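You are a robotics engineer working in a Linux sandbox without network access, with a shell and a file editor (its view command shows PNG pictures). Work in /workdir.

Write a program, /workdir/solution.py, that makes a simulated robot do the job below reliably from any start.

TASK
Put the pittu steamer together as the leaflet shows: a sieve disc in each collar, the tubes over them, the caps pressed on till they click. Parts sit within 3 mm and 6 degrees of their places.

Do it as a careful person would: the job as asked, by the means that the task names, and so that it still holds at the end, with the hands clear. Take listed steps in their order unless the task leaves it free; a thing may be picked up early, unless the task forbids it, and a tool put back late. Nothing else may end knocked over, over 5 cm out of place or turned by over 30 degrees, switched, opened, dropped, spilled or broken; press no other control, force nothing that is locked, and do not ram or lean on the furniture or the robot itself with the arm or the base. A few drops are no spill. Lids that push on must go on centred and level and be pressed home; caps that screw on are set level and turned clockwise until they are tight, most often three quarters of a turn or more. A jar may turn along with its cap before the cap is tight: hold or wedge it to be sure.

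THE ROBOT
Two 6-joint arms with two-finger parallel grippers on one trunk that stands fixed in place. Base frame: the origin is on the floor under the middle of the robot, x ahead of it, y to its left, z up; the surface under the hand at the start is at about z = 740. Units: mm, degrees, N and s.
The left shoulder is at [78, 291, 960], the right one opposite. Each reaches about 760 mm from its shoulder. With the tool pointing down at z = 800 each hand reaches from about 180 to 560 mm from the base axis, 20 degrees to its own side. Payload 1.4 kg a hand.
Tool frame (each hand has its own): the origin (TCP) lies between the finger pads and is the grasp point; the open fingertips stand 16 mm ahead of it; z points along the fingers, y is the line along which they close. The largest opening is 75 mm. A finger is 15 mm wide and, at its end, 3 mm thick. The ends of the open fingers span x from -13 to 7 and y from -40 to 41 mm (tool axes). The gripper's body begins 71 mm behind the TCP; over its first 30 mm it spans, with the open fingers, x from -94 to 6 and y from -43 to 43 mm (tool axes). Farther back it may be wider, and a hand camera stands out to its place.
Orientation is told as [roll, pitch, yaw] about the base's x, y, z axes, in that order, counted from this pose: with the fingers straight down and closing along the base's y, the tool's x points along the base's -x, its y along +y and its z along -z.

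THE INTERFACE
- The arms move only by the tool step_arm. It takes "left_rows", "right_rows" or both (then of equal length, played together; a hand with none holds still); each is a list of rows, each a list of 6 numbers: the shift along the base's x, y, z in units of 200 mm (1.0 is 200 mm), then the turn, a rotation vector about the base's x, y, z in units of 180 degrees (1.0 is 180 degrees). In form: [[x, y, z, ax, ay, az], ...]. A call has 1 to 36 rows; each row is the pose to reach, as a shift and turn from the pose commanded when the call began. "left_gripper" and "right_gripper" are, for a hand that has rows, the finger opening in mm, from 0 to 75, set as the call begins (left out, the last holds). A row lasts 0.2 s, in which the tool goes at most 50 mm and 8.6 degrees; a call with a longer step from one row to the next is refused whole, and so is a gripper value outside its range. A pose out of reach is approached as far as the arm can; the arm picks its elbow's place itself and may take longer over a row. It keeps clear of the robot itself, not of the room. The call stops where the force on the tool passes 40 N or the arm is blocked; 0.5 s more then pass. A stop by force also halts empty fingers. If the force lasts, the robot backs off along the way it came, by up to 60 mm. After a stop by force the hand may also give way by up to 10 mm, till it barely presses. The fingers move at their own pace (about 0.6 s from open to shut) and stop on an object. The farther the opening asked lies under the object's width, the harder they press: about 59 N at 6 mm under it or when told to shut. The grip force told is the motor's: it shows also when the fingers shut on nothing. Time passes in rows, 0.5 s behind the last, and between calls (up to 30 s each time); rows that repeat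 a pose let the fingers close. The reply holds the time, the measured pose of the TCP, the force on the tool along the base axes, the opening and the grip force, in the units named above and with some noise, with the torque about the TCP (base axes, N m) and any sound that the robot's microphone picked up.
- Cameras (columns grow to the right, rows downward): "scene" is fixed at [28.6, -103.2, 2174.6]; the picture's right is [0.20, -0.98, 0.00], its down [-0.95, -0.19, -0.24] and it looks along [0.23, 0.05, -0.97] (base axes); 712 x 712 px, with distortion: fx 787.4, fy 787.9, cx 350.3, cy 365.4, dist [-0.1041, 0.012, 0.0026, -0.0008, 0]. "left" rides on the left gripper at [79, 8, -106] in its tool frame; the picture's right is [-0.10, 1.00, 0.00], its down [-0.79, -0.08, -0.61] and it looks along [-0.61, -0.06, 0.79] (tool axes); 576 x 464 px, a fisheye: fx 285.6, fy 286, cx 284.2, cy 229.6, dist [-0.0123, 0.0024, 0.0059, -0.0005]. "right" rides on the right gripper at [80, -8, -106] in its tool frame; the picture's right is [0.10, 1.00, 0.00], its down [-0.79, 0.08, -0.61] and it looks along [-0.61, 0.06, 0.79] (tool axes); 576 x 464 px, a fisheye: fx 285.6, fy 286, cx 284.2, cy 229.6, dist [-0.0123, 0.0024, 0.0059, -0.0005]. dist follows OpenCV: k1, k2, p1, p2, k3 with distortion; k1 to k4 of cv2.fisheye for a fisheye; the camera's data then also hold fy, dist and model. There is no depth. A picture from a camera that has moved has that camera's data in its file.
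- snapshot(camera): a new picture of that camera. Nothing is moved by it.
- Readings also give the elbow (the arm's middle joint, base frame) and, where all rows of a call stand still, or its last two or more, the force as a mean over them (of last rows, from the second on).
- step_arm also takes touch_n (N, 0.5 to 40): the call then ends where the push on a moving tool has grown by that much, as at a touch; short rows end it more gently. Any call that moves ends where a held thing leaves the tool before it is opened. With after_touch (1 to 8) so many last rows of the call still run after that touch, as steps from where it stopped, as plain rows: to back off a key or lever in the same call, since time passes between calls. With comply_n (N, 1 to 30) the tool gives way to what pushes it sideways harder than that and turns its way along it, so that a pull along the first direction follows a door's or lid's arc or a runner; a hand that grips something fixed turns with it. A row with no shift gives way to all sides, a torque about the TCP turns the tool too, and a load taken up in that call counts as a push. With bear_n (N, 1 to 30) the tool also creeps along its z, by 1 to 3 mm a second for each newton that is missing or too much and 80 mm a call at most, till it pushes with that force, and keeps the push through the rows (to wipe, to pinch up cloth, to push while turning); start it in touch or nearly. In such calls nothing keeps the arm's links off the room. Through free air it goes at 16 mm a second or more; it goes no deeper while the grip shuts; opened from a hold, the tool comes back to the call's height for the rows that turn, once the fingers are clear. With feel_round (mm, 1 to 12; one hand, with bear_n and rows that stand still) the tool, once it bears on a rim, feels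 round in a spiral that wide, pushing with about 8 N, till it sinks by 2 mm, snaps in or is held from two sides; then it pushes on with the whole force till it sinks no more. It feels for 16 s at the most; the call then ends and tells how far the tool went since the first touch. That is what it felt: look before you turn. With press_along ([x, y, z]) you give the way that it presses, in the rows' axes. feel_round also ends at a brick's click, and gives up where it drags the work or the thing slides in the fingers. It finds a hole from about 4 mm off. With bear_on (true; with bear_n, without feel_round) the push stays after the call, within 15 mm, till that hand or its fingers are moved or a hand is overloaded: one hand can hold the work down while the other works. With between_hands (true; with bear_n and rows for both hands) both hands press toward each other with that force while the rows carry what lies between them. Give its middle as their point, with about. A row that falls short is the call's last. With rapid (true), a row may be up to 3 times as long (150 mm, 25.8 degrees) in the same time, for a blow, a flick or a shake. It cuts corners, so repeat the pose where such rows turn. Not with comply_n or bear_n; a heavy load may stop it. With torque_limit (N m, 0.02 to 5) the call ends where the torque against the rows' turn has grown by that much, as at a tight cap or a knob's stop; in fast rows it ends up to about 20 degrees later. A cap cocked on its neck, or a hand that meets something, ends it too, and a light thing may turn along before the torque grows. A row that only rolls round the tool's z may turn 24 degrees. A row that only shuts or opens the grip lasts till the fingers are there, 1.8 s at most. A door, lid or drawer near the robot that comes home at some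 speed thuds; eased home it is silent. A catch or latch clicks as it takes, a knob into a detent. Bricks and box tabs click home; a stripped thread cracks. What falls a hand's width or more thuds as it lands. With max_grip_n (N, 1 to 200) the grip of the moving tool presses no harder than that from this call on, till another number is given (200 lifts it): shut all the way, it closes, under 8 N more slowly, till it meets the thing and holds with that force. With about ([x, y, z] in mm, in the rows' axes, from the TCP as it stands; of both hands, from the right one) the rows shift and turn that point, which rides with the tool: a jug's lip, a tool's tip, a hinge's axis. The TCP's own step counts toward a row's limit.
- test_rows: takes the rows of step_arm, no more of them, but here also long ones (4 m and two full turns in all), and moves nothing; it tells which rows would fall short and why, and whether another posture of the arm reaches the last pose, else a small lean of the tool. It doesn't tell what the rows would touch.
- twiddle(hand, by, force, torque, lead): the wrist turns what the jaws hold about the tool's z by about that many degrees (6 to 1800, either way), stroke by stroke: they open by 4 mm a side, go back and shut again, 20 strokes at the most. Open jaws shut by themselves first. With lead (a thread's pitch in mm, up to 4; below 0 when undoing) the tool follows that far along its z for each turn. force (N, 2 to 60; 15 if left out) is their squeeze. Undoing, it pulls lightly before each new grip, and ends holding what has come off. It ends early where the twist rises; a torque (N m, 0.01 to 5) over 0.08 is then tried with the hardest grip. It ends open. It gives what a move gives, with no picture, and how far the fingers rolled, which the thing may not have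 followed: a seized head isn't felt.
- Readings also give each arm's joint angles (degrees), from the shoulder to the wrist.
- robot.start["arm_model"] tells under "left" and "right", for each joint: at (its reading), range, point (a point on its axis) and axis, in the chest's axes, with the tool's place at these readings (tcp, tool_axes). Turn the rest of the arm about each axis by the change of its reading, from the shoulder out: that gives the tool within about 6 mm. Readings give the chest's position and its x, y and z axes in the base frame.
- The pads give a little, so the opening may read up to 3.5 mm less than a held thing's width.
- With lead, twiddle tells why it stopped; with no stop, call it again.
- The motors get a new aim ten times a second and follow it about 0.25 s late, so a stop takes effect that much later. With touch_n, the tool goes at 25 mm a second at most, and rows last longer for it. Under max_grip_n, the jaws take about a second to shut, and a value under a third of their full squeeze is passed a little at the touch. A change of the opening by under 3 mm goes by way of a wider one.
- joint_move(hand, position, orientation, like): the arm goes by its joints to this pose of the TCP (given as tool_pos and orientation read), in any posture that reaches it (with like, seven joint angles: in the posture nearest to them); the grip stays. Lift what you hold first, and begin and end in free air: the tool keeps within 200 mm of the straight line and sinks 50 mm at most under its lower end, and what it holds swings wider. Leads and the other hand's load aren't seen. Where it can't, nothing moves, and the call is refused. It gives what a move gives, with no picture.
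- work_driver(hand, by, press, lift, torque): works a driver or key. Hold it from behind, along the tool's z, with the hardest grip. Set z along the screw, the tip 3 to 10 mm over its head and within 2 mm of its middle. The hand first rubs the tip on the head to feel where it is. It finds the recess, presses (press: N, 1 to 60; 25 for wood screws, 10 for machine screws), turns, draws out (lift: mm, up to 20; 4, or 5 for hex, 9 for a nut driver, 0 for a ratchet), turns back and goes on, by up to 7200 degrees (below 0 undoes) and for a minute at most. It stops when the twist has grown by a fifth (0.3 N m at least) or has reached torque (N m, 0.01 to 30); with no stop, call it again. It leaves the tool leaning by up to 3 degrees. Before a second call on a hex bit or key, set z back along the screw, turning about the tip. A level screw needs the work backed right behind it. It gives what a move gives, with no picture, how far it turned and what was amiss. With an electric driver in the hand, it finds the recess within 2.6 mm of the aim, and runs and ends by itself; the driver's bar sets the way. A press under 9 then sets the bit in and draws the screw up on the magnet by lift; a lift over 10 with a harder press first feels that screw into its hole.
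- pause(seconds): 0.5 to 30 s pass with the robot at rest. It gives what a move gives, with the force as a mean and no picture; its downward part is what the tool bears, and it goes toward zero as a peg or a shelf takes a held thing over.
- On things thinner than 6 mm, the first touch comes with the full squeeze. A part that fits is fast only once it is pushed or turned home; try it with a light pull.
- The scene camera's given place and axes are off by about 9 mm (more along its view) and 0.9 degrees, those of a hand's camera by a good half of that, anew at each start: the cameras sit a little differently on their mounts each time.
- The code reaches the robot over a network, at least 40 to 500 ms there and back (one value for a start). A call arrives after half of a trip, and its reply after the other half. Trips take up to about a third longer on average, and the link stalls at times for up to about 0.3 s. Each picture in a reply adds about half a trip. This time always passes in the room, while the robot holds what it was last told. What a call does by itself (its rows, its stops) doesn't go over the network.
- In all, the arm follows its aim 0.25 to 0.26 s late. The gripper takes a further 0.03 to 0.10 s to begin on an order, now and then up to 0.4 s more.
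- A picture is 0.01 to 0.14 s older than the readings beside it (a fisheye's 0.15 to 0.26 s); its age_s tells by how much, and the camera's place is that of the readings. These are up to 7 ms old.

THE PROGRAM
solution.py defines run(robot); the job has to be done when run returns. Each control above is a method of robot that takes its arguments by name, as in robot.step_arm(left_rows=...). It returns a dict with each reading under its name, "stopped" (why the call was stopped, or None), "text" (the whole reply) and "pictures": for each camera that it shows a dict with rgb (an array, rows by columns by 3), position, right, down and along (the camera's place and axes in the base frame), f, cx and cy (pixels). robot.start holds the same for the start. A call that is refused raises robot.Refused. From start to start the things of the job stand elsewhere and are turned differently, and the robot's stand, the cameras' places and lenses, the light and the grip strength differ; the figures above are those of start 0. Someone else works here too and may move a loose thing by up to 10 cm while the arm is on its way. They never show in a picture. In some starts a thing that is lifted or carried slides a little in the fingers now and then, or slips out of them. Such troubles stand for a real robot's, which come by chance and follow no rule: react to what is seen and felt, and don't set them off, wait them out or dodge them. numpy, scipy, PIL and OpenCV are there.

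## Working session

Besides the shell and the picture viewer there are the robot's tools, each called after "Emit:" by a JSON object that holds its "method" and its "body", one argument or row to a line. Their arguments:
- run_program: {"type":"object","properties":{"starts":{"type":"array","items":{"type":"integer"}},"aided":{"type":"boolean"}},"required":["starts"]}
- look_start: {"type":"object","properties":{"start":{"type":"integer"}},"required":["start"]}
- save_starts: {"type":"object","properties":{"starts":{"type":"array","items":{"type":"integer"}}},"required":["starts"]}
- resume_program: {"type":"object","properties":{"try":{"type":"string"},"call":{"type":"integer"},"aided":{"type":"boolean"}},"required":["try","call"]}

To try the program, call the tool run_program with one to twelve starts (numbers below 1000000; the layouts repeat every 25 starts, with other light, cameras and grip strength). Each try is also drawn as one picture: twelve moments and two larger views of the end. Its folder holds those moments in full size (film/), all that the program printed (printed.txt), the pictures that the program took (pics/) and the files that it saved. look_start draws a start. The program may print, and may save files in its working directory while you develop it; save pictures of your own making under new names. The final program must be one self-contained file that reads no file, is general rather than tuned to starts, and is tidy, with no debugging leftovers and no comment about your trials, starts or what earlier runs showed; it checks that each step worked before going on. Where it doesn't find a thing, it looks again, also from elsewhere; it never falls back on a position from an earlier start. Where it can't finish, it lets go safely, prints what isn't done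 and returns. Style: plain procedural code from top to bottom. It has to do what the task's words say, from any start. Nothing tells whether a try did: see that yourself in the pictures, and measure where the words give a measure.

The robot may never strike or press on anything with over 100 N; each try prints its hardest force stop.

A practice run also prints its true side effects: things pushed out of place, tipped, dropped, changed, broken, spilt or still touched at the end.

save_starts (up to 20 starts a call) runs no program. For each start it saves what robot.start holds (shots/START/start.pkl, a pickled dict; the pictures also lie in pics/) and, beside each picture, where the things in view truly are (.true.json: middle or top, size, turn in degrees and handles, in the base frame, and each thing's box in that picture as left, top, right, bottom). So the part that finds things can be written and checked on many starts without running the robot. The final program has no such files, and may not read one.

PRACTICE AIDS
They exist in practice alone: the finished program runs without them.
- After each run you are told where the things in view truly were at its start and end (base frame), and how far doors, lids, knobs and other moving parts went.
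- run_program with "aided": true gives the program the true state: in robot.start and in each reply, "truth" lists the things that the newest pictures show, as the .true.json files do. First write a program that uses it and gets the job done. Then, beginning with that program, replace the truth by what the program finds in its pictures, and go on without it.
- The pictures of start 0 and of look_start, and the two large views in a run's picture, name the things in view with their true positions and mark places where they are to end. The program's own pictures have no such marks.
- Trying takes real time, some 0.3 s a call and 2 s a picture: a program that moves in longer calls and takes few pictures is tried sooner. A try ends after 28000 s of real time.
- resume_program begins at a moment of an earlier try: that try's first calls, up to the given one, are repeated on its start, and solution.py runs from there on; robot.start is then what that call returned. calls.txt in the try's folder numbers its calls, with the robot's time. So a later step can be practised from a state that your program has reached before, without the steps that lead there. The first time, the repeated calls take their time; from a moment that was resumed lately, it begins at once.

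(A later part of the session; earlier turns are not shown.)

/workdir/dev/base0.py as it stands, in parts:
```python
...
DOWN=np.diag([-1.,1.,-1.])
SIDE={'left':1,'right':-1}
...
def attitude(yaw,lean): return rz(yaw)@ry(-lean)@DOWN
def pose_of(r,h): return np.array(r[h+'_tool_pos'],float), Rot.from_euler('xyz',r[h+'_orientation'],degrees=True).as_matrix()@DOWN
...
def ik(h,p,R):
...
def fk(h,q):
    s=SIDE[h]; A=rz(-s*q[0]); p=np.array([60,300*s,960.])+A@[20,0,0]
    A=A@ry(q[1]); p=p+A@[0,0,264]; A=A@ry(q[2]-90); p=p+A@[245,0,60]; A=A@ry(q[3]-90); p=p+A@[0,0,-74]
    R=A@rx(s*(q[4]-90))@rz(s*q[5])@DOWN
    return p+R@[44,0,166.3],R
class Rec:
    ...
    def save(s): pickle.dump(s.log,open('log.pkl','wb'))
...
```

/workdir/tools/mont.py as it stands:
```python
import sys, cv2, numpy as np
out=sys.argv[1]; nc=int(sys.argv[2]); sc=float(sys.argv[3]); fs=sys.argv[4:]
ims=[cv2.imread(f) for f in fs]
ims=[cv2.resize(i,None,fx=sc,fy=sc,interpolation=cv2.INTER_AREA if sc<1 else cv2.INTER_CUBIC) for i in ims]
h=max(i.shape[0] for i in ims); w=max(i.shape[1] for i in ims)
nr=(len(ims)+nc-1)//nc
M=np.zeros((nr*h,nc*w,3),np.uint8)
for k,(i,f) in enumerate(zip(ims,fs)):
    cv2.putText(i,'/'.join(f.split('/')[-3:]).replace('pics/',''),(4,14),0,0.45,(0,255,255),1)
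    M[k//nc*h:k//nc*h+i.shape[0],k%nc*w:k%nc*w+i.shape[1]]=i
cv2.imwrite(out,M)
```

View /workdir/view/a.png

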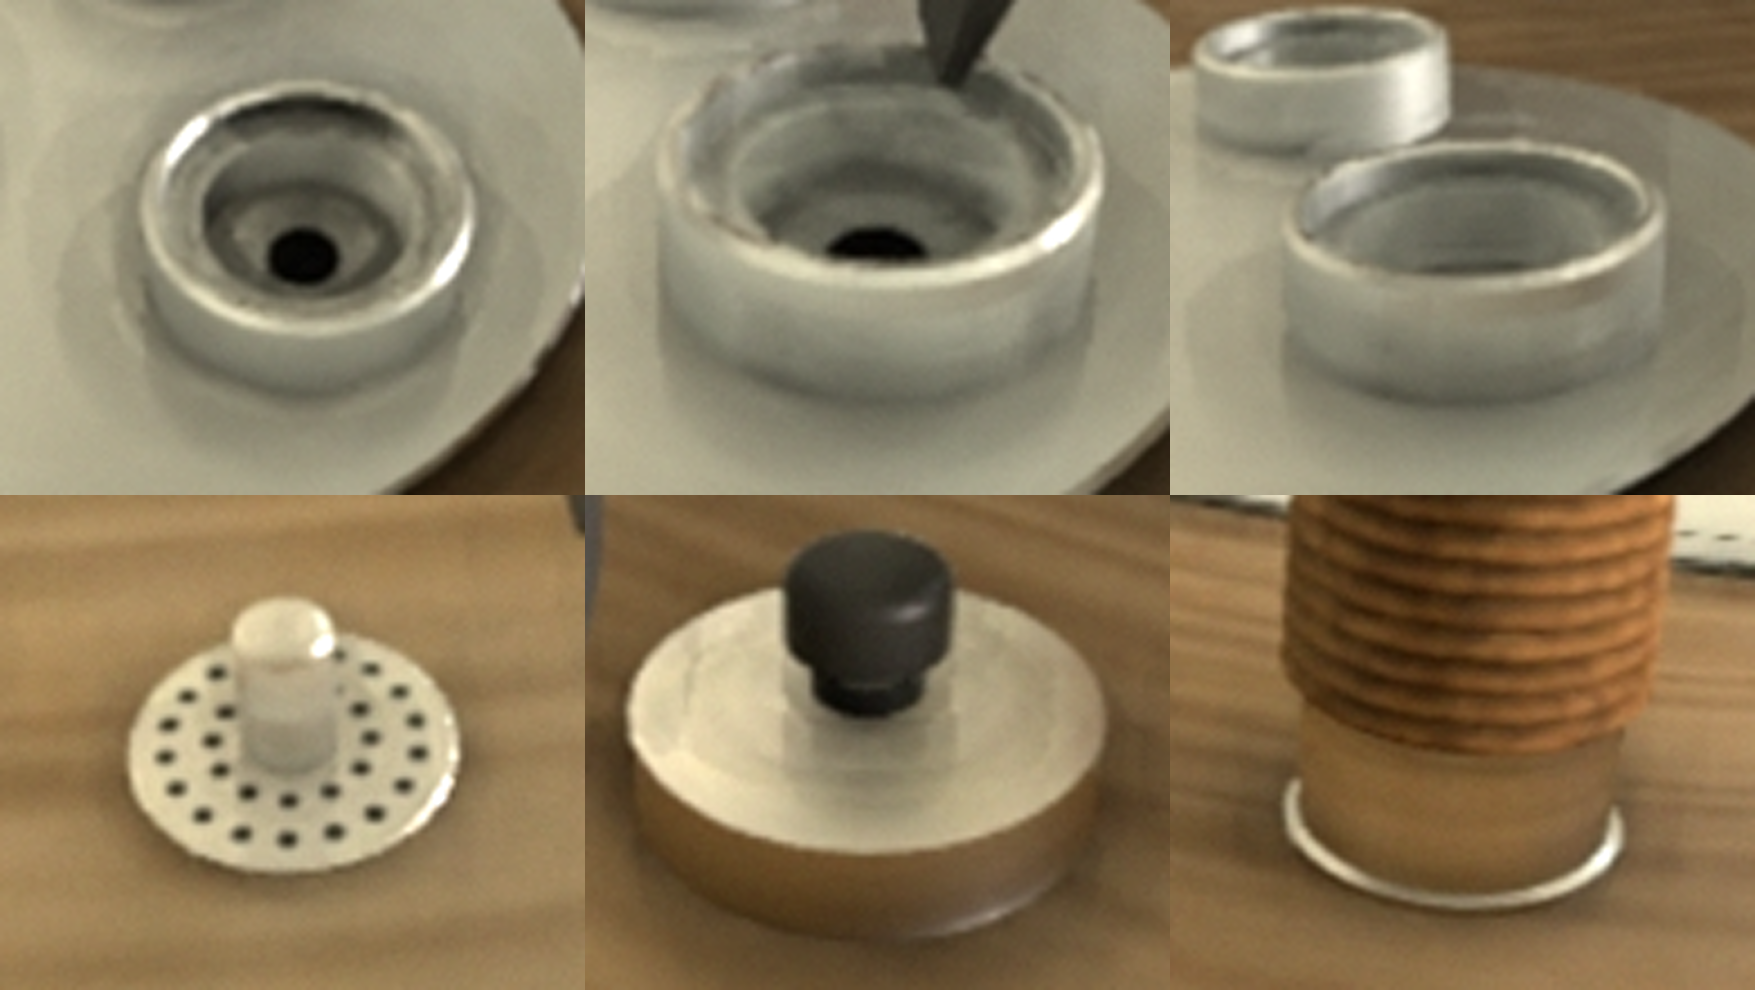

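```bash
cd /workdir/dev; python3 - <<'E'
from base0 import *
np.set_printoptions(precision=3,suppress=True,linewidth=200)
for s in range(0,40,3):
    S=pickle.load(open(f'../shots/{s}/start.pkl','rb'))
    for h in SIDE:
        p,R=pose_of(S,h); c=S['pictures'][h]
        print(s,h,(R.T@(c['position']-p)).round(1),R.T@c['along'],R.T@c['right'],c['f'],c['fy'],c['cx'],c['cy'],c['dist'],c['rgb'].shape, c['rgb'].mean().round())
E
cd ..; python3 tools/mont.py view/a.png 4 0.83 shots/{1,2,3,4,5,6,7,8,9,10,11,12}/pics/000_left.png
cat > dev/e2.py <<'E'
def run(robot):
    robot=Rec(robot); np.set_printoptions(precision=2,suppress=True,linewidth=200)
    h='right'
    p,R=np.array([450.,-200,960]),attitude(15,30)
    r=robot.joint_move(hand=h,position=list(p),orientation=list(Rot.from_matrix(R@DOWN).as_euler('xyz',degrees=True)))
    print(r['text'])
    st={'q':ik(h,p,R)}; q0=st['q'].copy()
    def meas(r): return ik(h,*pose_of(r,h))
    def play(qs,tag='',**k):
        p0,R0=fk(h,st['q']); rows=[]
        for q in qs:
            p,R=fk(h,q); rows.append([float(x) for x in [*((p-p0)/200),*(Rot.from_matrix(R@R0.T).as_rotvec(degrees=True)/180)]])
        r=robot.step_arm(right_rows=rows,**k); st['q']=np.array(qs[-1])
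        print(tag,'t',r['t'],'cmd',st['q']-q0,'meas',meas(r)-q0,'lag',st['q']-meas(r),'F',r[h+'_ft_force'],r['stopped'])
        return r
    print('lag',q0-meas(r))
    for w in [.5,1,3]:
        r=robot.pause(seconds=w); print('lag',q0-meas(r))
    u=np.array([1,1,-1,1,1,1.])
    for a in list(np.arange(.4,4.1,.4))+list(np.arange(3.6,-4.1,-.4)):
        play([q0+a*u],'step')
    for w in [.5,1,3]:
        r=robot.pause(seconds=w); print('lag',st['q']-meas(r))
    for n in [1,3,8]:
        for sg in [1,-1]:
            a=st['q'].copy(); b=q0+sg*2.5*u
            play([a+(b-a)*(i+1)/max(n,3) for i in range(max(n,3))] if n>1 else [(a+b)/2,b],'move%d'%n)
            r=robot.pause(seconds=1); print('   lag',st['q']-meas(r))
    # dither
    for amp,rep in [(2.5,1),(2.5,2),(2,1),(2,2)]:
      for sg in [1,-1]:
        qs=[q0]
        for i,a in enumerate(np.linspace(amp,.2,12)): qs+= [q0+sg*(-1)**i*a*u*[.5,.6,.6,1,1,1]]*rep
        try: play(qs+[q0],'dither',rapid=True)
        except robot.Refused as e: print(e)
    robot.save()
E
cat dev/base0.py dev/e2.py > solution.py
```

```text
0 left [  79.4    8.2 -107.6] [-0.609 -0.06   0.791] [-0.098  0.995  0.   ] 285.6 286.0 284.2 229.6 [-0.012  0.002  0.006 -0.001] (464, 576, 3) 86.0
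0 right [  78.1   -7.9 -108.3] [-0.61   0.059  0.79 ] [ 0.097  0.995 -0.   ] 285.6 286.0 284.2 229.6 [-0.012  0.002  0.006 -0.001] (464, 576, 3) 68.0
3 left [  79.2    7.4 -107.2] [-0.61  -0.059  0.79 ] [-0.097  0.995 -0.001] 285.6 286.0 284.2 229.6 [-0.012  0.002  0.006 -0.001] (464, 576, 3) 80.0
3 right [  80.4   -8.  -107.5] [-0.611  0.061  0.79 ] [ 0.098  0.995 -0.001] 285.6 286.0 284.2 229.6 [-0.012  0.002  0.006 -0.001] (464, 576, 3) 70.0
6 left [  79.7    8.1 -107.3] [-0.608 -0.058  0.792] [-0.096  0.995 -0.002] 285.6 286.0 284.2 229.6 [-0.012  0.002  0.006 -0.001] (464, 576, 3) 87.0
6 right [  78.8   -6.8 -108.1] [-0.608  0.062  0.792] [ 0.099  0.995 -0.003] 285.6 286.0 284.2 229.6 [-0.012  0.002  0.006 -0.001] (464, 576, 3) 73.0
9 left [  79.6    7.9 -106.9] [-0.61  -0.059  0.79 ] [-0.098  0.995 -0.001] 285.6 286.0 284.2 229.6 [-0.012  0.002  0.006 -0.001] (464, 576, 3) 75.0
9 right [  78.7   -7.  -107.6] [-0.609  0.06   0.791] [ 0.096  0.995 -0.001] 285.6 286.0 284.2 229.6 [-0.012  0.002  0.006 -0.001] (464, 576, 3) 81.0
12 left [  79.5    7.6 -106.8] [-0.609 -0.059  0.791] [-0.097  0.995 -0.   ] 285.6 286.0 284.2 229.6 [-0.012  0.002  0.006 -0.001] (464, 576, 3) 62.0
12 right [  80.5   -7.9 -107.4] [-0.61   0.06   0.791] [0.098 0.995 0.   ] 285.6 286.0 284.2 229.6 [-0.012  0.002  0.006 -0.001] (464, 576, 3) 64.0
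15 left [  79.5    7.8 -106.9] [-0.61  -0.058  0.79 ] [-0.096  0.995 -0.001] 285.6 286.0 284.2 229.6 [-0.012  0.002  0.006 -0.001] (464, 576, 3) 72.0
15 right [  79.7   -8.9 -107.6] [-0.609  0.06   0.791] [ 0.098  0.995 -0.   ] 285.6 286.0 284.2 229.6 [-0.012  0.002  0.006 -0.001] (464, 576, 3) 63.0
18 left [  79.6    7.8 -107.1] [-0.611 -0.059  0.789] [-0.096  0.995 -0.001] 285.6 286.0 284.2 229.6 [-0.012  0.002  0.006 -0.001] (464, 576, 3) 64.0
18 right [  79.2   -6.6 -107.7] [-0.611  0.061  0.789] [ 0.098  0.995 -0.   ] 285.6 286.0 284.2 229.6 [-0.012  0.002  0.006 -0.001] (464, 576, 3) 71.0
21 left [  79.     7.9 -107.4] [-0.608 -0.06   0.792] [-0.098  0.995 -0.001] 285.6 286.0 284.2 229.6 [-0.012  0.002  0.006 -0.001] (464, 576, 3) 65.0
21 right [  79.3   -9.1 -108.2] [-0.609  0.061  0.791] [ 0.098  0.995 -0.001] 285.6 286.0 284.2 229.6 [-0.012  0.002  0.006 -0.001] (464, 576, 3) 60.0
24 left [  79.1    7.6 -107.4] [-0.609 -0.058  0.791] [-0.097  0.995 -0.001] 285.6 286.0 284.2 229.6 [-0.012  0.002  0.006 -0.001] (464, 576, 3) 65.0
24 right [  80.3   -8.6 -108. ] [-0.609  0.061  0.79 ] [ 0.098  0.995 -0.   ] 285.6 286.0 284.2 229.6 [-0.012  0.002  0.006 -0.001] (464, 576, 3) 71.0
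27 left [  79.8    7.8 -107.2] [-0.61 -0.06  0.79] [-0.099  0.995 -0.   ] 285.6 286.0 284.2 229.6 [-0.012  0.002  0.006 -0.001] (464, 576, 3) 57.0
27 right [  78.7   -6.9 -108.1] [-0.61   0.059  0.79 ] [ 0.096  0.995 -0.   ] 285.6 286.0 284.2 229.6 [-0.012  0.002  0.006 -0.001] (464, 576, 3) 65.0
30 left [  79.6    8.  -107.2] [-0.609 -0.06   0.791] [-0.098  0.995  0.001] 285.6 286.0 284.2 229.6 [-0.012  0.002  0.006 -0.001] (464, 576, 3) 63.0
30 right [  78.8   -7.6 -107.8] [-0.608  0.059  0.791] [0.098 0.995 0.   ] 285.6 286.0 284.2 229.6 [-0.012  0.002  0.006 -0.001] (464, 576, 3) 62.0
33 left [  79.5    7.3 -107. ] [-0.608 -0.06   0.792] [-0.098  0.995  0.001] 285.6 286.0 284.2 229.6 [-0.012  0.002  0.006 -0.001] (464, 576, 3) 82.0
33 right [  80.5   -8.2 -107.8] [-0.608  0.059  0.792] [0.097 0.995 0.001] 285.6 286.0 284.2 229.6 [-0.012  0.002  0.006 -0.001] (464, 576, 3) 72.0
36 left [  79.3    7.6 -107.4] [-0.609 -0.058  0.791] [-0.095  0.996 -0.   ] 285.6 286.0 284.2 229.6 [-0.012  0.002  0.006 -0.001] (464, 576, 3) 82.0
36 right [  80.6   -8.2 -108.1] [-0.609  0.061  0.791] [ 0.099  0.995 -0.   ] 285.6 286.0 284.2 229.6 [-0.012  0.002  0.006 -0.001] (464, 576, 3) 71.0
39 left [  79.6    7.5 -107.3] [-0.609 -0.059  0.791] [-0.097  0.995 -0.   ] 285.6 286.0 284.2 229.6 [-0.012  0.002  0.006 -0.001] (464, 576, 3) 79.0
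39 right [  80.5   -7.7 -108. ] [-0.609  0.059  0.791] [0.098 0.995 0.001] 285.6 286.0 284.2 229.6 [-0.012  0.002  0.006 -0.001] (464, 576, 3) 75.0
```

View /workdir/view/a.png

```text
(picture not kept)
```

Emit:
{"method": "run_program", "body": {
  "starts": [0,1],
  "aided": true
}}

```text
start 0: the program ran to its end; ended at 102 s after 57 calls; force stops 0; side effects: none; picture: runs/005_start0/film.png
truly, at the start (base frame, mm): steamer pot middle [484.0, 94.0, 781.0], turned 72.0 degrees; three-collar lid middle [617.0, 360.0, 753.0], turned 13.0 degrees; sieve disc middle [317.0, -1.0, 751.0], turned -108.0 degrees; steaming tube middle [506.0, -122.0, 802.0], turned 75.0 degrees; sieve disc middle [370.0, 428.0, 751.0], turned 12.0 degrees; steaming tube middle [536.0, -407.0, 802.0], turned -111.0 degrees; sieve disc middle [278.0, 225.0, 751.0], turned 114.0 degrees; steaming tube middle [396.0, -238.0, 802.0], turned 79.0 degrees; tube cap middle [287.0, -294.0, 755.0], turned 127.0 degrees; tube cap middle [367.0, -120.0, 755.0], turned -166.0 degrees; tube cap middle [403.0, -366.0, 755.0], turned -146.0 degrees
truly, at the end (base frame, mm): steamer pot middle [484.0, 94.0, 781.0], turned 72.0 degrees; three-collar lid middle [617.0, 360.0, 753.0], turned 13.0 degrees; sieve disc middle [317.0, -1.0, 751.0], turned -108.0 degrees; steaming tube middle [506.0, -122.0, 802.0], turned 75.0 degrees; sieve disc middle [370.0, 428.0, 751.0], turned 12.0 degrees; steaming tube middle [536.0, -407.0, 802.0], turned -111.0 degrees; sieve disc middle [278.0, 225.0, 751.0], turned 114.0 degrees; steaming tube middle [396.0, -238.0, 802.0], turned 79.0 degrees; tube cap middle [287.0, -294.0, 755.0], turned 127.0 degrees; tube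 cap middle [367.0, -120.0, 755.0], turned -166.0 degrees; tube cap middle [403.0, -366.0, 755.0], turned -146.0 degrees; leaflet middle [751.0, -4.0, 873.0], turned -93.0 degrees; wide pierced sleeve middle [445.0, -545.0, 778.0], turned -90.0 degrees
9 -1.22 -0.85]
lag [-0.47 -1.82  1.19 -1.59 -1.21 -0.84]
lag [-0.45 -1.78  1.11 -1.56 -1.2  -0.82]
move1 t 44.6 cmd [ 2.5  2.5 -2.5  2.5  2.5  2.5] meas [ 2.46  1.29 -0.88  0.09  0.82  1.26] lag [ 0.04  1.21 -1.62  2.41  1.68  1.24] F [-7.7, -1.8, -4.2] None
   lag [ 0.05  1.16 -1.6   1.83  1.1   0.71]
move1 t 47.6 cmd [-2.5 -2.5  2.5 -2.5 -2.5 -2.5] meas [-2.07 -0.89  1.5  -0.59 -0.58 -1.18] lag [-0.43 -1.61  1.   -1.91 -1.92 -1.32] F [8.0, 2.5, 2.6] None
   lag [-0.45 -1.49  0.98 -1.52 -1.31 -0.82]
move3 t 50.7 cmd [ 2.5  2.5 -2.5  2.5  2.5  2.5] meas [ 2.36  1.15 -0.68  0.54  1.21  1.44] lag [ 0.14  1.35 -1.82  1.96  1.29  1.06] F [-8.2, -2.9, -4.1] None
   lag [ 0.14  1.25 -1.61  1.64  1.    0.53]
move3 t 53.8 cmd [-2.5 -2.5  2.5 -2.5 -2.5 -2.5] meas [-2.15 -0.79  1.44 -0.63 -0.98 -1.35] lag [-0.35 -1.71  1.06 -1.87 -1.52 -1.15] F [7.1, 2.7, 1.8] None
   lag [-0.3  -1.63  1.06 -1.57 -1.18 -0.78]
move8 t 58.0 cmd [ 2.5  2.5 -2.5  2.5  2.5  2.5] meas [ 2.11  1.21 -0.97  0.87  1.08  1.75] lag [ 0.39  1.29 -1.53  1.63  1.42  0.75] F [-7.1, -3.9, -4.6] None
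   lag [ 0.3   0.99 -1.19  1.28  1.08  0.66]
move8 t 62.1 cmd [-2.5 -2.5  2.5 -2.5 -2.5 -2.5] meas [-2.12 -0.95  1.51 -0.93 -1.07 -1.48] lag [-0.38 -1.55  0.99 -1.57 -1.43 -1.02] F [7.8, 2.8, 2.3] None
   lag [-0.37 -1.58  0.99 -1.44 -1.27 -0.92]
dither t 67.5 cmd [0. 0. 0. 0. 0. 0.] meas [ 0.03 -0.66  0.77 -0.61 -0.19  0.03] lag [-0.03  0.66 -0.77  0.61  0.19 -0.03] F [-4.4, -1.4, -2.7] None
dither t 71.0 cmd [0. 0. 0. 0. 0. 0.] meas [ 0.03 -0.62  0.67 -0.56 -0.04  0.12] lag [-0.03  0.62 -0.67  0.56  0.04 -0.12] F [-4.6, -1.1, -0.9] None
dither t 77.0 cmd [0. 0. 0. 0. 0. 0.] meas [ 0.03  0.    0.36 -0.06 -0.03 -0.06] lag [-0.03 -0.   -0.36  0.06  0.03  0.06] F [-1.3, 0.0, -0.6] None
dither t 83.0 cmd [0. 0. 0. 0. 0. 0.] meas [ 0.01  0.08  0.15  0.07 -0.04  0.09] lag [-0.01 -0.08 -0.15 -0.07  0.04 -0.09] F [-2.5, -1.1, -1.1] None
dither t 86.6 cmd [0. 0. 0. 0. 0. 0.] meas [0.03 0.07 0.16 0.07 0.12 0.2 ] lag [-0.03 -0.07 -0.16 -0.07 -0.12 -0.2 ] F [1.5, 0.4, 0.8] None
dither t 90.2 cmd [0. 0. 0. 0. 0. 0.] meas [ 0.08  0.08  0.17  0.05  0.09 -0.02] lag [-0.08 -0.08 -0.17 -0.05 -0.09  0.02] F [-1.5, -1.0, -0.6] None
dither t 96.1 cmd [0. 0. 0. 0. 0. 0.] meas [ 0.09  0.02  0.21 -0.03  0.1  -0.01] lag [-0.09 -0.02 -0.21  0.03 -0.1   0.01] F [1.4, 0.6, 0.8] None
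dither t 102.1 cmd [0. 0. 0. 0. 0. 0.] meas [ 0.11  0.06  0.23 -0.09  0.21  0.01] lag [-0.11 -0.06 -0.23  0.09 -0.21 -0.01] F [-0.9, -0.3, -1.3] None

start 1: the program ran to its end; ended at 94 s after 57 calls; force stops 0; side effects: none; picture: runs/005_start1/film.png
truly, at the start (base frame, mm): steamer pot middle [533.0, -38.0, 781.0], turned -91.0 degrees; three-collar lid middle [562.0, 203.0, 753.0], turned -74.0 degrees; sieve disc middle [331.0, 266.0, 751.0], turned 176.0 degrees; steaming tube middle [469.0, -432.0, 802.0], turned -169.0 degrees; sieve disc middle [357.0, 77.0, 751.0], turned -169.0 degrees; steaming tube middle [664.0, -230.0, 802.0], turned -155.0 degrees; sieve disc middle [407.0, 248.0, 751.0], turned -101.0 degrees; steaming tube middle [368.0, -194.0, 802.0], turned 105.0 degrees; tube cap middle [523.0, -188.0, 755.0], turned -102.0 degrees; tube cap middle [558.0, -324.0, 755.0], turned 79.0 degrees; tube cap middle [376.0, -421.0, 755.0], turned -96.0 degrees; stove wick middle [360.0, -674.0, 774.0], turned -90.0 degrees; stove wick middle [400.0, -674.0, 774.0], turned -90.0 degrees; wide pierced sleeve middle [495.0, -595.0, 778.0], turned -90.0 degrees; stove wick middle [360.0, -710.0, 774.0], turned -90.0 degrees; stove wick middle [400.0, -710.0, 774.0], turned -90.0 degrees
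truly, at the end (base frame, mm): steamer pot middle [533.0, -38.0, 781.0], turned -91.0 degrees; three-collar lid middle [562.0, 203.0, 753.0], turned -74.0 degrees; sieve disc middle [331.0, 266.0, 751.0], turned 176.0 degrees; steaming tube middle [469.0, -432.0, 802.0], turned -169.0 degrees; sieve disc middle [357.0, 77.0, 751.0], turned -169.0 degrees; steaming tube middle [664.0, -230.0, 802.0], turned -155.0 degrees; sieve disc middle [407.0, 248.0, 751.0], turned -101.0 degrees; steaming tube middle [368.0, -194.0, 802.0], turned 105.0 degrees; tube cap middle [523.0, -188.0, 755.0], turned -102.0 degrees; tube cap middle [558.0, -324.0, 755.0], turned 79.0 degrees; tube cap middle [376.0, -421.0, 755.0], turned -96.0 degrees; wide pierced sleeve middle [495.0, -595.0, 778.0], turned -90.0 degrees
 -0.84 -0.91]
lag [-0.53 -1.7   0.53 -0.89 -0.83 -0.9 ]
lag [-0.48 -1.68  0.54 -0.91 -0.81 -0.86]
move1 t 39.1 cmd [ 2.5  2.5 -2.5  2.5  2.5  2.5] meas [ 2.2   1.23 -1.2   0.47  0.85  1.13] lag [ 0.3   1.27 -1.3   2.03  1.65  1.37] F [-7.1, -3.4, -2.7] None
   lag [ 0.3   1.32 -1.3   1.47  1.07  0.84]
move1 t 41.7 cmd [-2.5 -2.5  2.5 -2.5 -2.5 -2.5] meas [-1.89 -0.81  1.27 -0.55 -0.75 -0.95] lag [-0.61 -1.69  1.23 -1.95 -1.75 -1.55] F [6.7, 3.5, 2.0] None
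   lag [-0.6  -1.51  1.08 -1.31 -1.08 -1.13]
move3 t 44.6 cmd [ 2.5  2.5 -2.5  2.5  2.5  2.5] meas [ 1.82  1.15 -0.97  0.83  1.3   1.23] lag [ 0.68  1.35 -1.53  1.67  1.2   1.27] F [-8.0, -3.3, -2.7] None
   lag [ 0.62  0.99 -0.88  0.88  1.04  0.95]
move3 t 47.4 cmd [-2.5 -2.5  2.5 -2.5 -2.5 -2.5] meas [-2.02 -0.64  1.16 -0.79 -1.07 -1.31] lag [-0.48 -1.86  1.34 -1.71 -1.43 -1.19] F [7.7, 3.6, 3.2] None
   lag [-0.43 -1.83  1.32 -1.44 -0.94 -0.89]
move8 t 51.2 cmd [ 2.5  2.5 -2.5  2.5  2.5  2.5] meas [ 2.21  1.24 -1.33  1.21  1.63  1.84] lag [ 0.29  1.26 -1.17  1.29  0.87  0.66] F [-7.7, -3.6, -3.1] None
   lag [ 0.29  1.3  -1.21  1.19  0.72  0.57]
move8 t 55.0 cmd [-2.5 -2.5  2.5 -2.5 -2.5 -2.5] meas [-1.96 -0.75  1.52 -1.02 -1.49 -1.52] lag [-0.54 -1.75  0.98 -1.48 -1.01 -0.98] F [7.5, 3.3, 1.0] None
   lag [-0.57 -1.75  0.91 -1.11 -0.86 -0.92]
dither t 60.0 cmd [0. 0. 0. 0. 0. 0.] meas [-0.04 -0.49  0.21 -0.21 -0.28 -0.12] lag [ 0.04  0.49 -0.21  0.21  0.28  0.12] F [-2.2, -0.5, 0.0] None
dither t 63.4 cmd [0. 0. 0. 0. 0. 0.] meas [-0.01 -0.46  0.22 -0.25 -0.11 -0.18] lag [ 0.01  0.46 -0.22  0.25  0.11  0.18] F [-3.0, -0.7, -1.0] None
dither t 69.2 cmd [0. 0. 0. 0. 0. 0.] meas [-0.14  0.14  0.31 -0.06 -0.06 -0.3 ] lag [ 0.14 -0.14 -0.31  0.06  0.06  0.3 ] F [-0.8, 0.0, -1.0] None
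dither t 75.0 cmd [0. 0. 0. 0. 0. 0.] meas [ 0.04  0.18 -0.2   0.12  0.22  0.04] lag [-0.04 -0.18  0.2  -0.12 -0.22 -0.04] F [-1.8, 0.3, -0.2] None
dither t 78.5 cmd [0. 0. 0. 0. 0. 0.] meas [ 0.07  0.13 -0.04  0.11  0.14  0.06] lag [-0.07 -0.13  0.04 -0.11 -0.14 -0.06] F [1.5, -0.1, 0.9] None
dither t 81.9 cmd [0. 0. 0. 0. 0. 0.] meas [ 0.09  0.15 -0.   -0.04  0.1  -0.01] lag [-0.09 -0.15  0.    0.04 -0.1   0.01] F [-0.8, 0.3, 0.2] None
dither t 87.7 cmd [0. 0. 0. 0. 0. 0.] meas [ 0.07  0.1   0.18 -0.08  0.14  0.06] lag [-0.07 -0.1  -0.18  0.08 -0.14 -0.06] F [3.1, 0.8, 1.0] None
dither t 93.5 cmd [0. 0. 0. 0. 0. 0.] meas [ 0.11  0.12  0.45 -0.18  0.01  0.01] lag [-0.11 -0.12 -0.45  0.18 -0.01 -0.01] F [0.7, -0.8, -0.3] None
```

```bash
cd /workdir; ls runs; cat runs/*5_start0/printed.txt
```

```text
003_start28
004_start0
005_start0
005_start1
t: 1.1
left_tool_pos: [300.1, 146.2, 980.0]
left_orientation: [-1.2, -0.2, -0.3]
left_ft_force: [0.9, 0.3, 1.0]
left_wrist_torque: [0.0, -0.03, -0.01]
left_gripper_width: 75.0
left_grip_force: 0.0
left_joint angles: [27.9, 10.4, 0.0, 93.2, 75.6, 89.0, 27.7]
left_elbow: [121.0, 268.2, 1219.6]
right_tool_pos: [437.5, -205.9, 949.2]
right_orientation: [0.6, -24.7, 10.8]
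right_ft_force: [7.8, 2.0, 1.7]
right_wrist_torque: [-0.1, 0.18, -0.06]
right_gripper_width: 75.3
right_grip_force: 0.0
right_joint angles: [14.0, 12.8, 0.0, 98.2, 44.4, 90.8, 2.9]
right_elbow: [136.5, -279.8, 1216.9]
chest position: [0.1, -0.1, 960.1]
chest axes: [[1.0, 0.0, 0.0], [0.0, 1.0, 0.0], [0.0, 0.0, 1.0]]
lag [ 0.32 -1.84  1.27 -4.74 -1.08 -3.49]
lag [ 0.29 -1.7   1.06 -1.66 -1.09 -0.88]
lag [ 0.28 -1.67  1.   -1.63 -1.05 -0.8 ]
lag [ 0.26 -1.63  0.95 -1.62 -1.06 -0.82]
step t 8.8 cmd [ 0.4  0.4 -0.4  0.4  0.4  0.4] meas [-0.13  1.62 -0.89  1.57  1.03  0.76] lag [ 0.53 -1.22  0.49 -1.17 -0.63 -0.36] F [4.9, 1.0, 0.8] None
step t 9.7 cmd [ 0.8  0.8 -0.8  0.8  0.8  0.8] meas [ 0.28  1.62 -0.85  1.53  1.08  0.85] lag [ 0.52 -0.82  0.05 -0.73 -0.28 -0.05] F [3.1, -0.4, 0.6] None
step t 10.7 cmd [ 1.2  1.2 -1.2  1.2  1.2  1.2] meas [ 0.86  1.63 -0.86  1.53  1.22  0.93] lag [ 0.34 -0.43 -0.34 -0.33 -0.02  0.27] F [-0.8, -0.7, -2.1] None
step t 11.7 cmd [ 1.6  1.6 -1.6  1.6  1.6  1.6] meas [ 1.11  1.68 -0.94  1.57  1.24  0.97] lag [ 0.49 -0.08 -0.66  0.03  0.36  0.63] F [-0.5, -1.6, -2.2] None
step t 12.6 cmd [ 2.  2. -2.  2.  2.  2.] meas [ 1.61  1.7  -0.9   1.61  1.32  1.32] lag [ 0.39  0.3  -1.1   0.39  0.68  0.68] F [-3.9, -2.1, -3.3] None
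step t 13.5 cmd [ 2.4  2.4 -2.4  2.4  2.4  2.4] meas [ 1.99  1.75 -1.14  1.7   1.36  1.39] lag [ 0.41  0.65 -1.26  0.7   1.04  1.01] F [-7.2, -3.1, -3.8] None
step t 14.5 cmd [ 2.8  2.8 -2.8  2.8  2.8  2.8] meas [ 2.24  1.79 -1.66  1.69  1.38  1.78] lag [ 0.56  1.01 -1.14  1.11  1.42  1.02] F [-8.4, -4.2, -3.5] None
step t 15.4 cmd [ 3.2  3.2 -3.2  3.2  3.2  3.2] meas [ 2.86  1.76 -1.6   1.57  1.98  2.33] lag [ 0.34  1.44 -1.6   1.63  1.22  0.87] F [-6.7, -3.9, -3.3] None
step t 16.5 cmd [ 3.6  3.6 -3.6  3.6  3.6  3.6] meas [ 3.16  2.17 -2.06  2.05  2.35  2.69] lag [ 0.44  1.43 -1.54  1.55  1.25  0.91] F [-8.5, -4.3, -4.4] None
step t 17.4 cmd [ 4.  4. -4.  4.  4.  4.] meas [ 3.5   2.54 -2.29  2.23  2.75  3.09] lag [ 0.5   1.46 -1.71  1.77  1.25  0.91] F [-7.4, -3.0, -4.1] None
step t 18.3 cmd [ 3.6  3.6 -3.6  3.6  3.6  3.6] meas [ 3.51  2.56 -2.35  2.37  2.85  3.1 ] lag [ 0.09  1.04 -1.25  1.23  0.75  0.5 ] F [-7.6, -3.2, -2.8] None
step t 19.3 cmd [ 3.2  3.2 -3.2  3.2  3.2  3.2] meas [ 3.31  2.57 -2.48  2.48  2.85  3.1 ] lag [-0.11  0.63 -0.72  0.72  0.35  0.1 ] F [-4.8, -2.2, -2.5] None
step t 20.4 cmd [ 2.8  2.8 -2.8  2.8  2.8  2.8] meas [ 3.16  2.53 -2.39  2.33  2.68  2.97] lag [-0.36  0.27 -0.41  0.47  0.12 -0.17] F [-2.9, -0.5, -1.8] None
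step t 21.3 cmd [ 2.4  2.4 -2.4  2.4  2.4  2.4] meas [ 2.67  2.49 -2.37  2.34  2.58  2.97] lag [-0.27 -0.09 -0.03  0.06 -0.18 -0.57] F [-0.3, 1.9, 0.1] None
step t 22.3 cmd [ 2.  2. -2.  2.  2.  2.] meas [ 2.34  2.49 -2.43  2.4   2.53  2.68] lag [-0.34 -0.49  0.43 -0.4  -0.53 -0.68] F [3.9, 2.0, 0.8] None
step t 23.3 cmd [ 1.6  1.6 -1.6  1.6  1.6  1.6] meas [ 1.94  2.48 -2.45  2.42  2.59  2.59] lag [-0.34 -0.88  0.85 -0.82 -0.99 -0.99] F [3.3, 1.2, 1.4] None
step t 24.2 cmd [ 1.2  1.2 -1.2  1.2  1.2  1.2] meas [ 1.58  2.43 -2.45  2.46  2.43  2.1 ] lag [-0.38 -1.23  1.25 -1.26 -1.23 -0.9 ] F [5.7, 3.3, 1.8] None
step t 25.2 cmd [ 0.8  0.8 -0.8  0.8  0.8  0.8] meas [ 1.22  2.37 -1.87  2.33  2.05  1.78] lag [-0.42 -1.57  1.07 -1.53 -1.25 -0.98] F [8.2, 3.5, 1.9] None
step t 26.1 cmd [ 0.4  0.4 -0.4  0.4  0.4  0.4] meas [ 0.77  2.05 -1.1   1.76  1.5   1.29] lag [-0.37 -1.65  0.7  -1.36 -1.1  -0.89] F [9.2, 2.7, 1.2] None
step t 27.1 cmd [0. 0. 0. 0. 0. 0.] meas [ 0.45  1.94 -1.16  1.62  1.26  1.  ] lag [-0.45 -1.94  1.16 -1.62 -1.26 -1.  ] F [6.6, 3.6, 1.5] None
step t 28.1 cmd [-0.4 -0.4  0.4 -0.4 -0.4 -0.4] meas [-0.18  1.45 -0.87  1.42  0.67  0.45] lag [-0.22 -1.85  1.27 -1.82 -1.07 -0.85] F [7.0, 2.4, 2.0] None
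step t 29.0 cmd [-0.8 -0.8  0.8 -0.8 -0.8 -0.8] meas [-0.41  1.08 -0.42  1.04  0.41  0.16] lag [-0.39 -1.88  1.22 -1.84 -1.21 -0.96] F [8.1, 3.0, 1.6] None
step t 29.9 cmd [-1.2 -1.2  1.2 -1.2 -1.2 -1.2] meas [-0.7   0.83 -0.16  0.62  0.07 -0.27] lag [-0.5  -2.03  1.36 -1.82 -1.27 -0.93] F [8.6, 3.1, 1.9] None
step t 30.9 cmd [-1.6 -1.6  1.6 -1.6 -1.6 -1.6] meas [-1.31 -0.07  0.92 -0.24 -0.44 -0.79] lag [-0.29 -1.53  0.68 -1.36 -1.16 -0.81] F [7.8, 2.9, 1.8] None
step t 31.9 cmd [-2. -2.  2. -2. -2. -2.] meas [-1.53 -0.2   1.02 -0.6  -0.71 -1.06] lag [-0.47 -1.8   0.98 -1.4  -1.29 -0.94] F [8.1, 3.3, 2.7] None
step t 32.8 cmd [-2.4 -2.4  2.4 -2.4 -2.4 -2.4] meas [-2.04 -0.62  1.44 -0.99 -1.23 -1.42] lag [-0.36 -1.78  0.96 -1.41 -1.17 -0.98] F [7.9, 3.3, 2.4] None
step t 33.8 cmd [-2.8 -2.8  2.8 -2.8 -2.8 -2.8] meas [-2.28 -0.95  1.62 -1.31 -1.57 -1.78] lag [-0.52 -1.85  1.18 -1.49 -1.23 -1.02] F [8.0, 3.0, 2.1] None
step t 34.8 cmd [-3.2 -3.2  3.2 -3.2 -3.2 -3.2] meas [-2.68 -1.44  2.14 -1.54 -1.78 -2.29] lag [-0.52 -1.76  1.06 -1.66 -1.42 -0.91] F [7.5, 2.3, 2.4] None
step t 35.7 cmd [-3.6 -3.6  3.6 -3.6 -3.6 -3.6] meas [-3.17 -1.78  2.33 -1.75 -2.4  -2.62] lag [-0.43 -1.82  1.27 -1.85 -1.2  -0.98] F [8.4, 3.4, 2.8] None
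step t 36.6 cmd [-4. -4.  4. -4. -4. -4.] meas [-3.45 -2.02  2.59 -2.15 -2.68 -3.02] lag [-0.55 -1.98  1.41 -1.85 -1.32 -0.98] F [7.8, 2.8, 2.2] None
lag [-0.49 -1.85  1.22 -1.59 -1.22 -0.85]
lag [-0.47 -1.82  1.19 -1.59 -1.21 -0.84]
lag [-0.45 -1.78  1.11 -1.56 -1.2  -0.82]
move1 t 44.6 cmd [ 2.5  2.5 -2.5  2.5  2.5  2.5] meas [ 2.46  1.29 -0.88  0.09  0.82  1.26] lag [ 0.04  1.21 -1.62  2.41  1.68  1.24] F [-7.7, -1.8, -4.2] None
   lag [ 0.05  1.16 -1.6   1.83  1.1   0.71]
move1 t 47.6 cmd [-2.5 -2.5  2.5 -2.5 -2.5 -2.5] meas [-2.07 -0.89  1.5  -0.59 -0.58 -1.18] lag [-0.43 -1.61  1.   -1.91 -1.92 -1.32] F [8.0, 2.5, 2.6] None
   lag [-0.45 -1.49  0.98 -1.52 -1.31 -0.82]
move3 t 50.7 cmd [ 2.5  2.5 -2.5  2.5  2.5  2.5] meas [ 2.36  1.15 -0.68  0.54  1.21  1.44] lag [ 0.14  1.35 -1.82  1.96  1.29  1.06] F [-8.2, -2.9, -4.1] None
   lag [ 0.14  1.25 -1.61  1.64  1.    0.53]
move3 t 53.8 cmd [-2.5 -2.5  2.5 -2.5 -2.5 -2.5] meas [-2.15 -0.79  1.44 -0.63 -0.98 -1.35] lag [-0.35 -1.71  1.06 -1.87 -1.52 -1.15] F [7.1, 2.7, 1.8] None
   lag [-0.3  -1.63  1.06 -1.57 -1.18 -0.78]
move8 t 58.0 cmd [ 2.5  2.5 -2.5  2.5  2.5  2.5] meas [ 2.11  1.21 -0.97  0.87  1.08  1.75] lag [ 0.39  1.29 -1.53  1.63  1.42  0.75] F [-7.1, -3.9, -4.6] None
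   lag [ 0.3   0.99 -1.19  1.28  1.08  0.66]
move8 t 62.1 cmd [-2.5 -2.5  2.5 -2.5 -2.5 -2.5] meas [-2.12 -0.95  1.51 -0.93 -1.07 -1.48] lag [-0.38 -1.55  0.99 -1.57 -1.43 -1.02] F [7.8, 2.8, 2.3] None
   lag [-0.37 -1.58  0.99 -1.44 -1.27 -0.92]
dither t 67.5 cmd [0. 0. 0. 0. 0. 0.] meas [ 0.03 -0.66  0.77 -0.61 -0.19  0.03] lag [-0.03  0.66 -0.77  0.61  0.19 -0.03] F [-4.4, -1.4, -2.7] None
dither t 71.0 cmd [0. 0. 0. 0. 0. 0.] meas [ 0.03 -0.62  0.67 -0.56 -0.04  0.12] lag [-0.03  0.62 -0.67  0.56  0.04 -0.12] F [-4.6, -1.1, -0.9] None
dither t 77.0 cmd [0. 0. 0. 0. 0. 0.] meas [ 0.03  0.    0.36 -0.06 -0.03 -0.06] lag [-0.03 -0.   -0.36  0.06  0.03  0.06] F [-1.3, 0.0, -0.6] None
dither t 83.0 cmd [0. 0. 0. 0. 0. 0.] meas [ 0.01  0.08  0.15  0.07 -0.04  0.09] lag [-0.01 -0.08 -0.15 -0.07  0.04 -0.09] F [-2.5, -1.1, -1.1] None
dither t 86.6 cmd [0. 0. 0. 0. 0. 0.] meas [0.03 0.07 0.16 0.07 0.12 0.2 ] lag [-0.03 -0.07 -0.16 -0.07 -0.12 -0.2 ] F [1.5, 0.4, 0.8] None
dither t 90.2 cmd [0. 0. 0. 0. 0. 0.] meas [ 0.08  0.08  0.17  0.05  0.09 -0.02] lag [-0.08 -0.08 -0.17 -0.05 -0.09  0.02] F [-1.5, -1.0, -0.6] None
dither t 96.1 cmd [0. 0. 0. 0. 0. 0.] meas [ 0.09  0.02  0.21 -0.03  0.1  -0.01] lag [-0.09 -0.02 -0.21  0.03 -0.1   0.01] F [1.4, 0.6, 0.8] None
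dither t 102.1 cmd [0. 0. 0. 0. 0. 0.] meas [ 0.11  0.06  0.23 -0.09  0.21  0.01] lag [-0.11 -0.06 -0.23  0.09 -0.21 -0.01] F [-0.9, -0.3, -1.3] None
```

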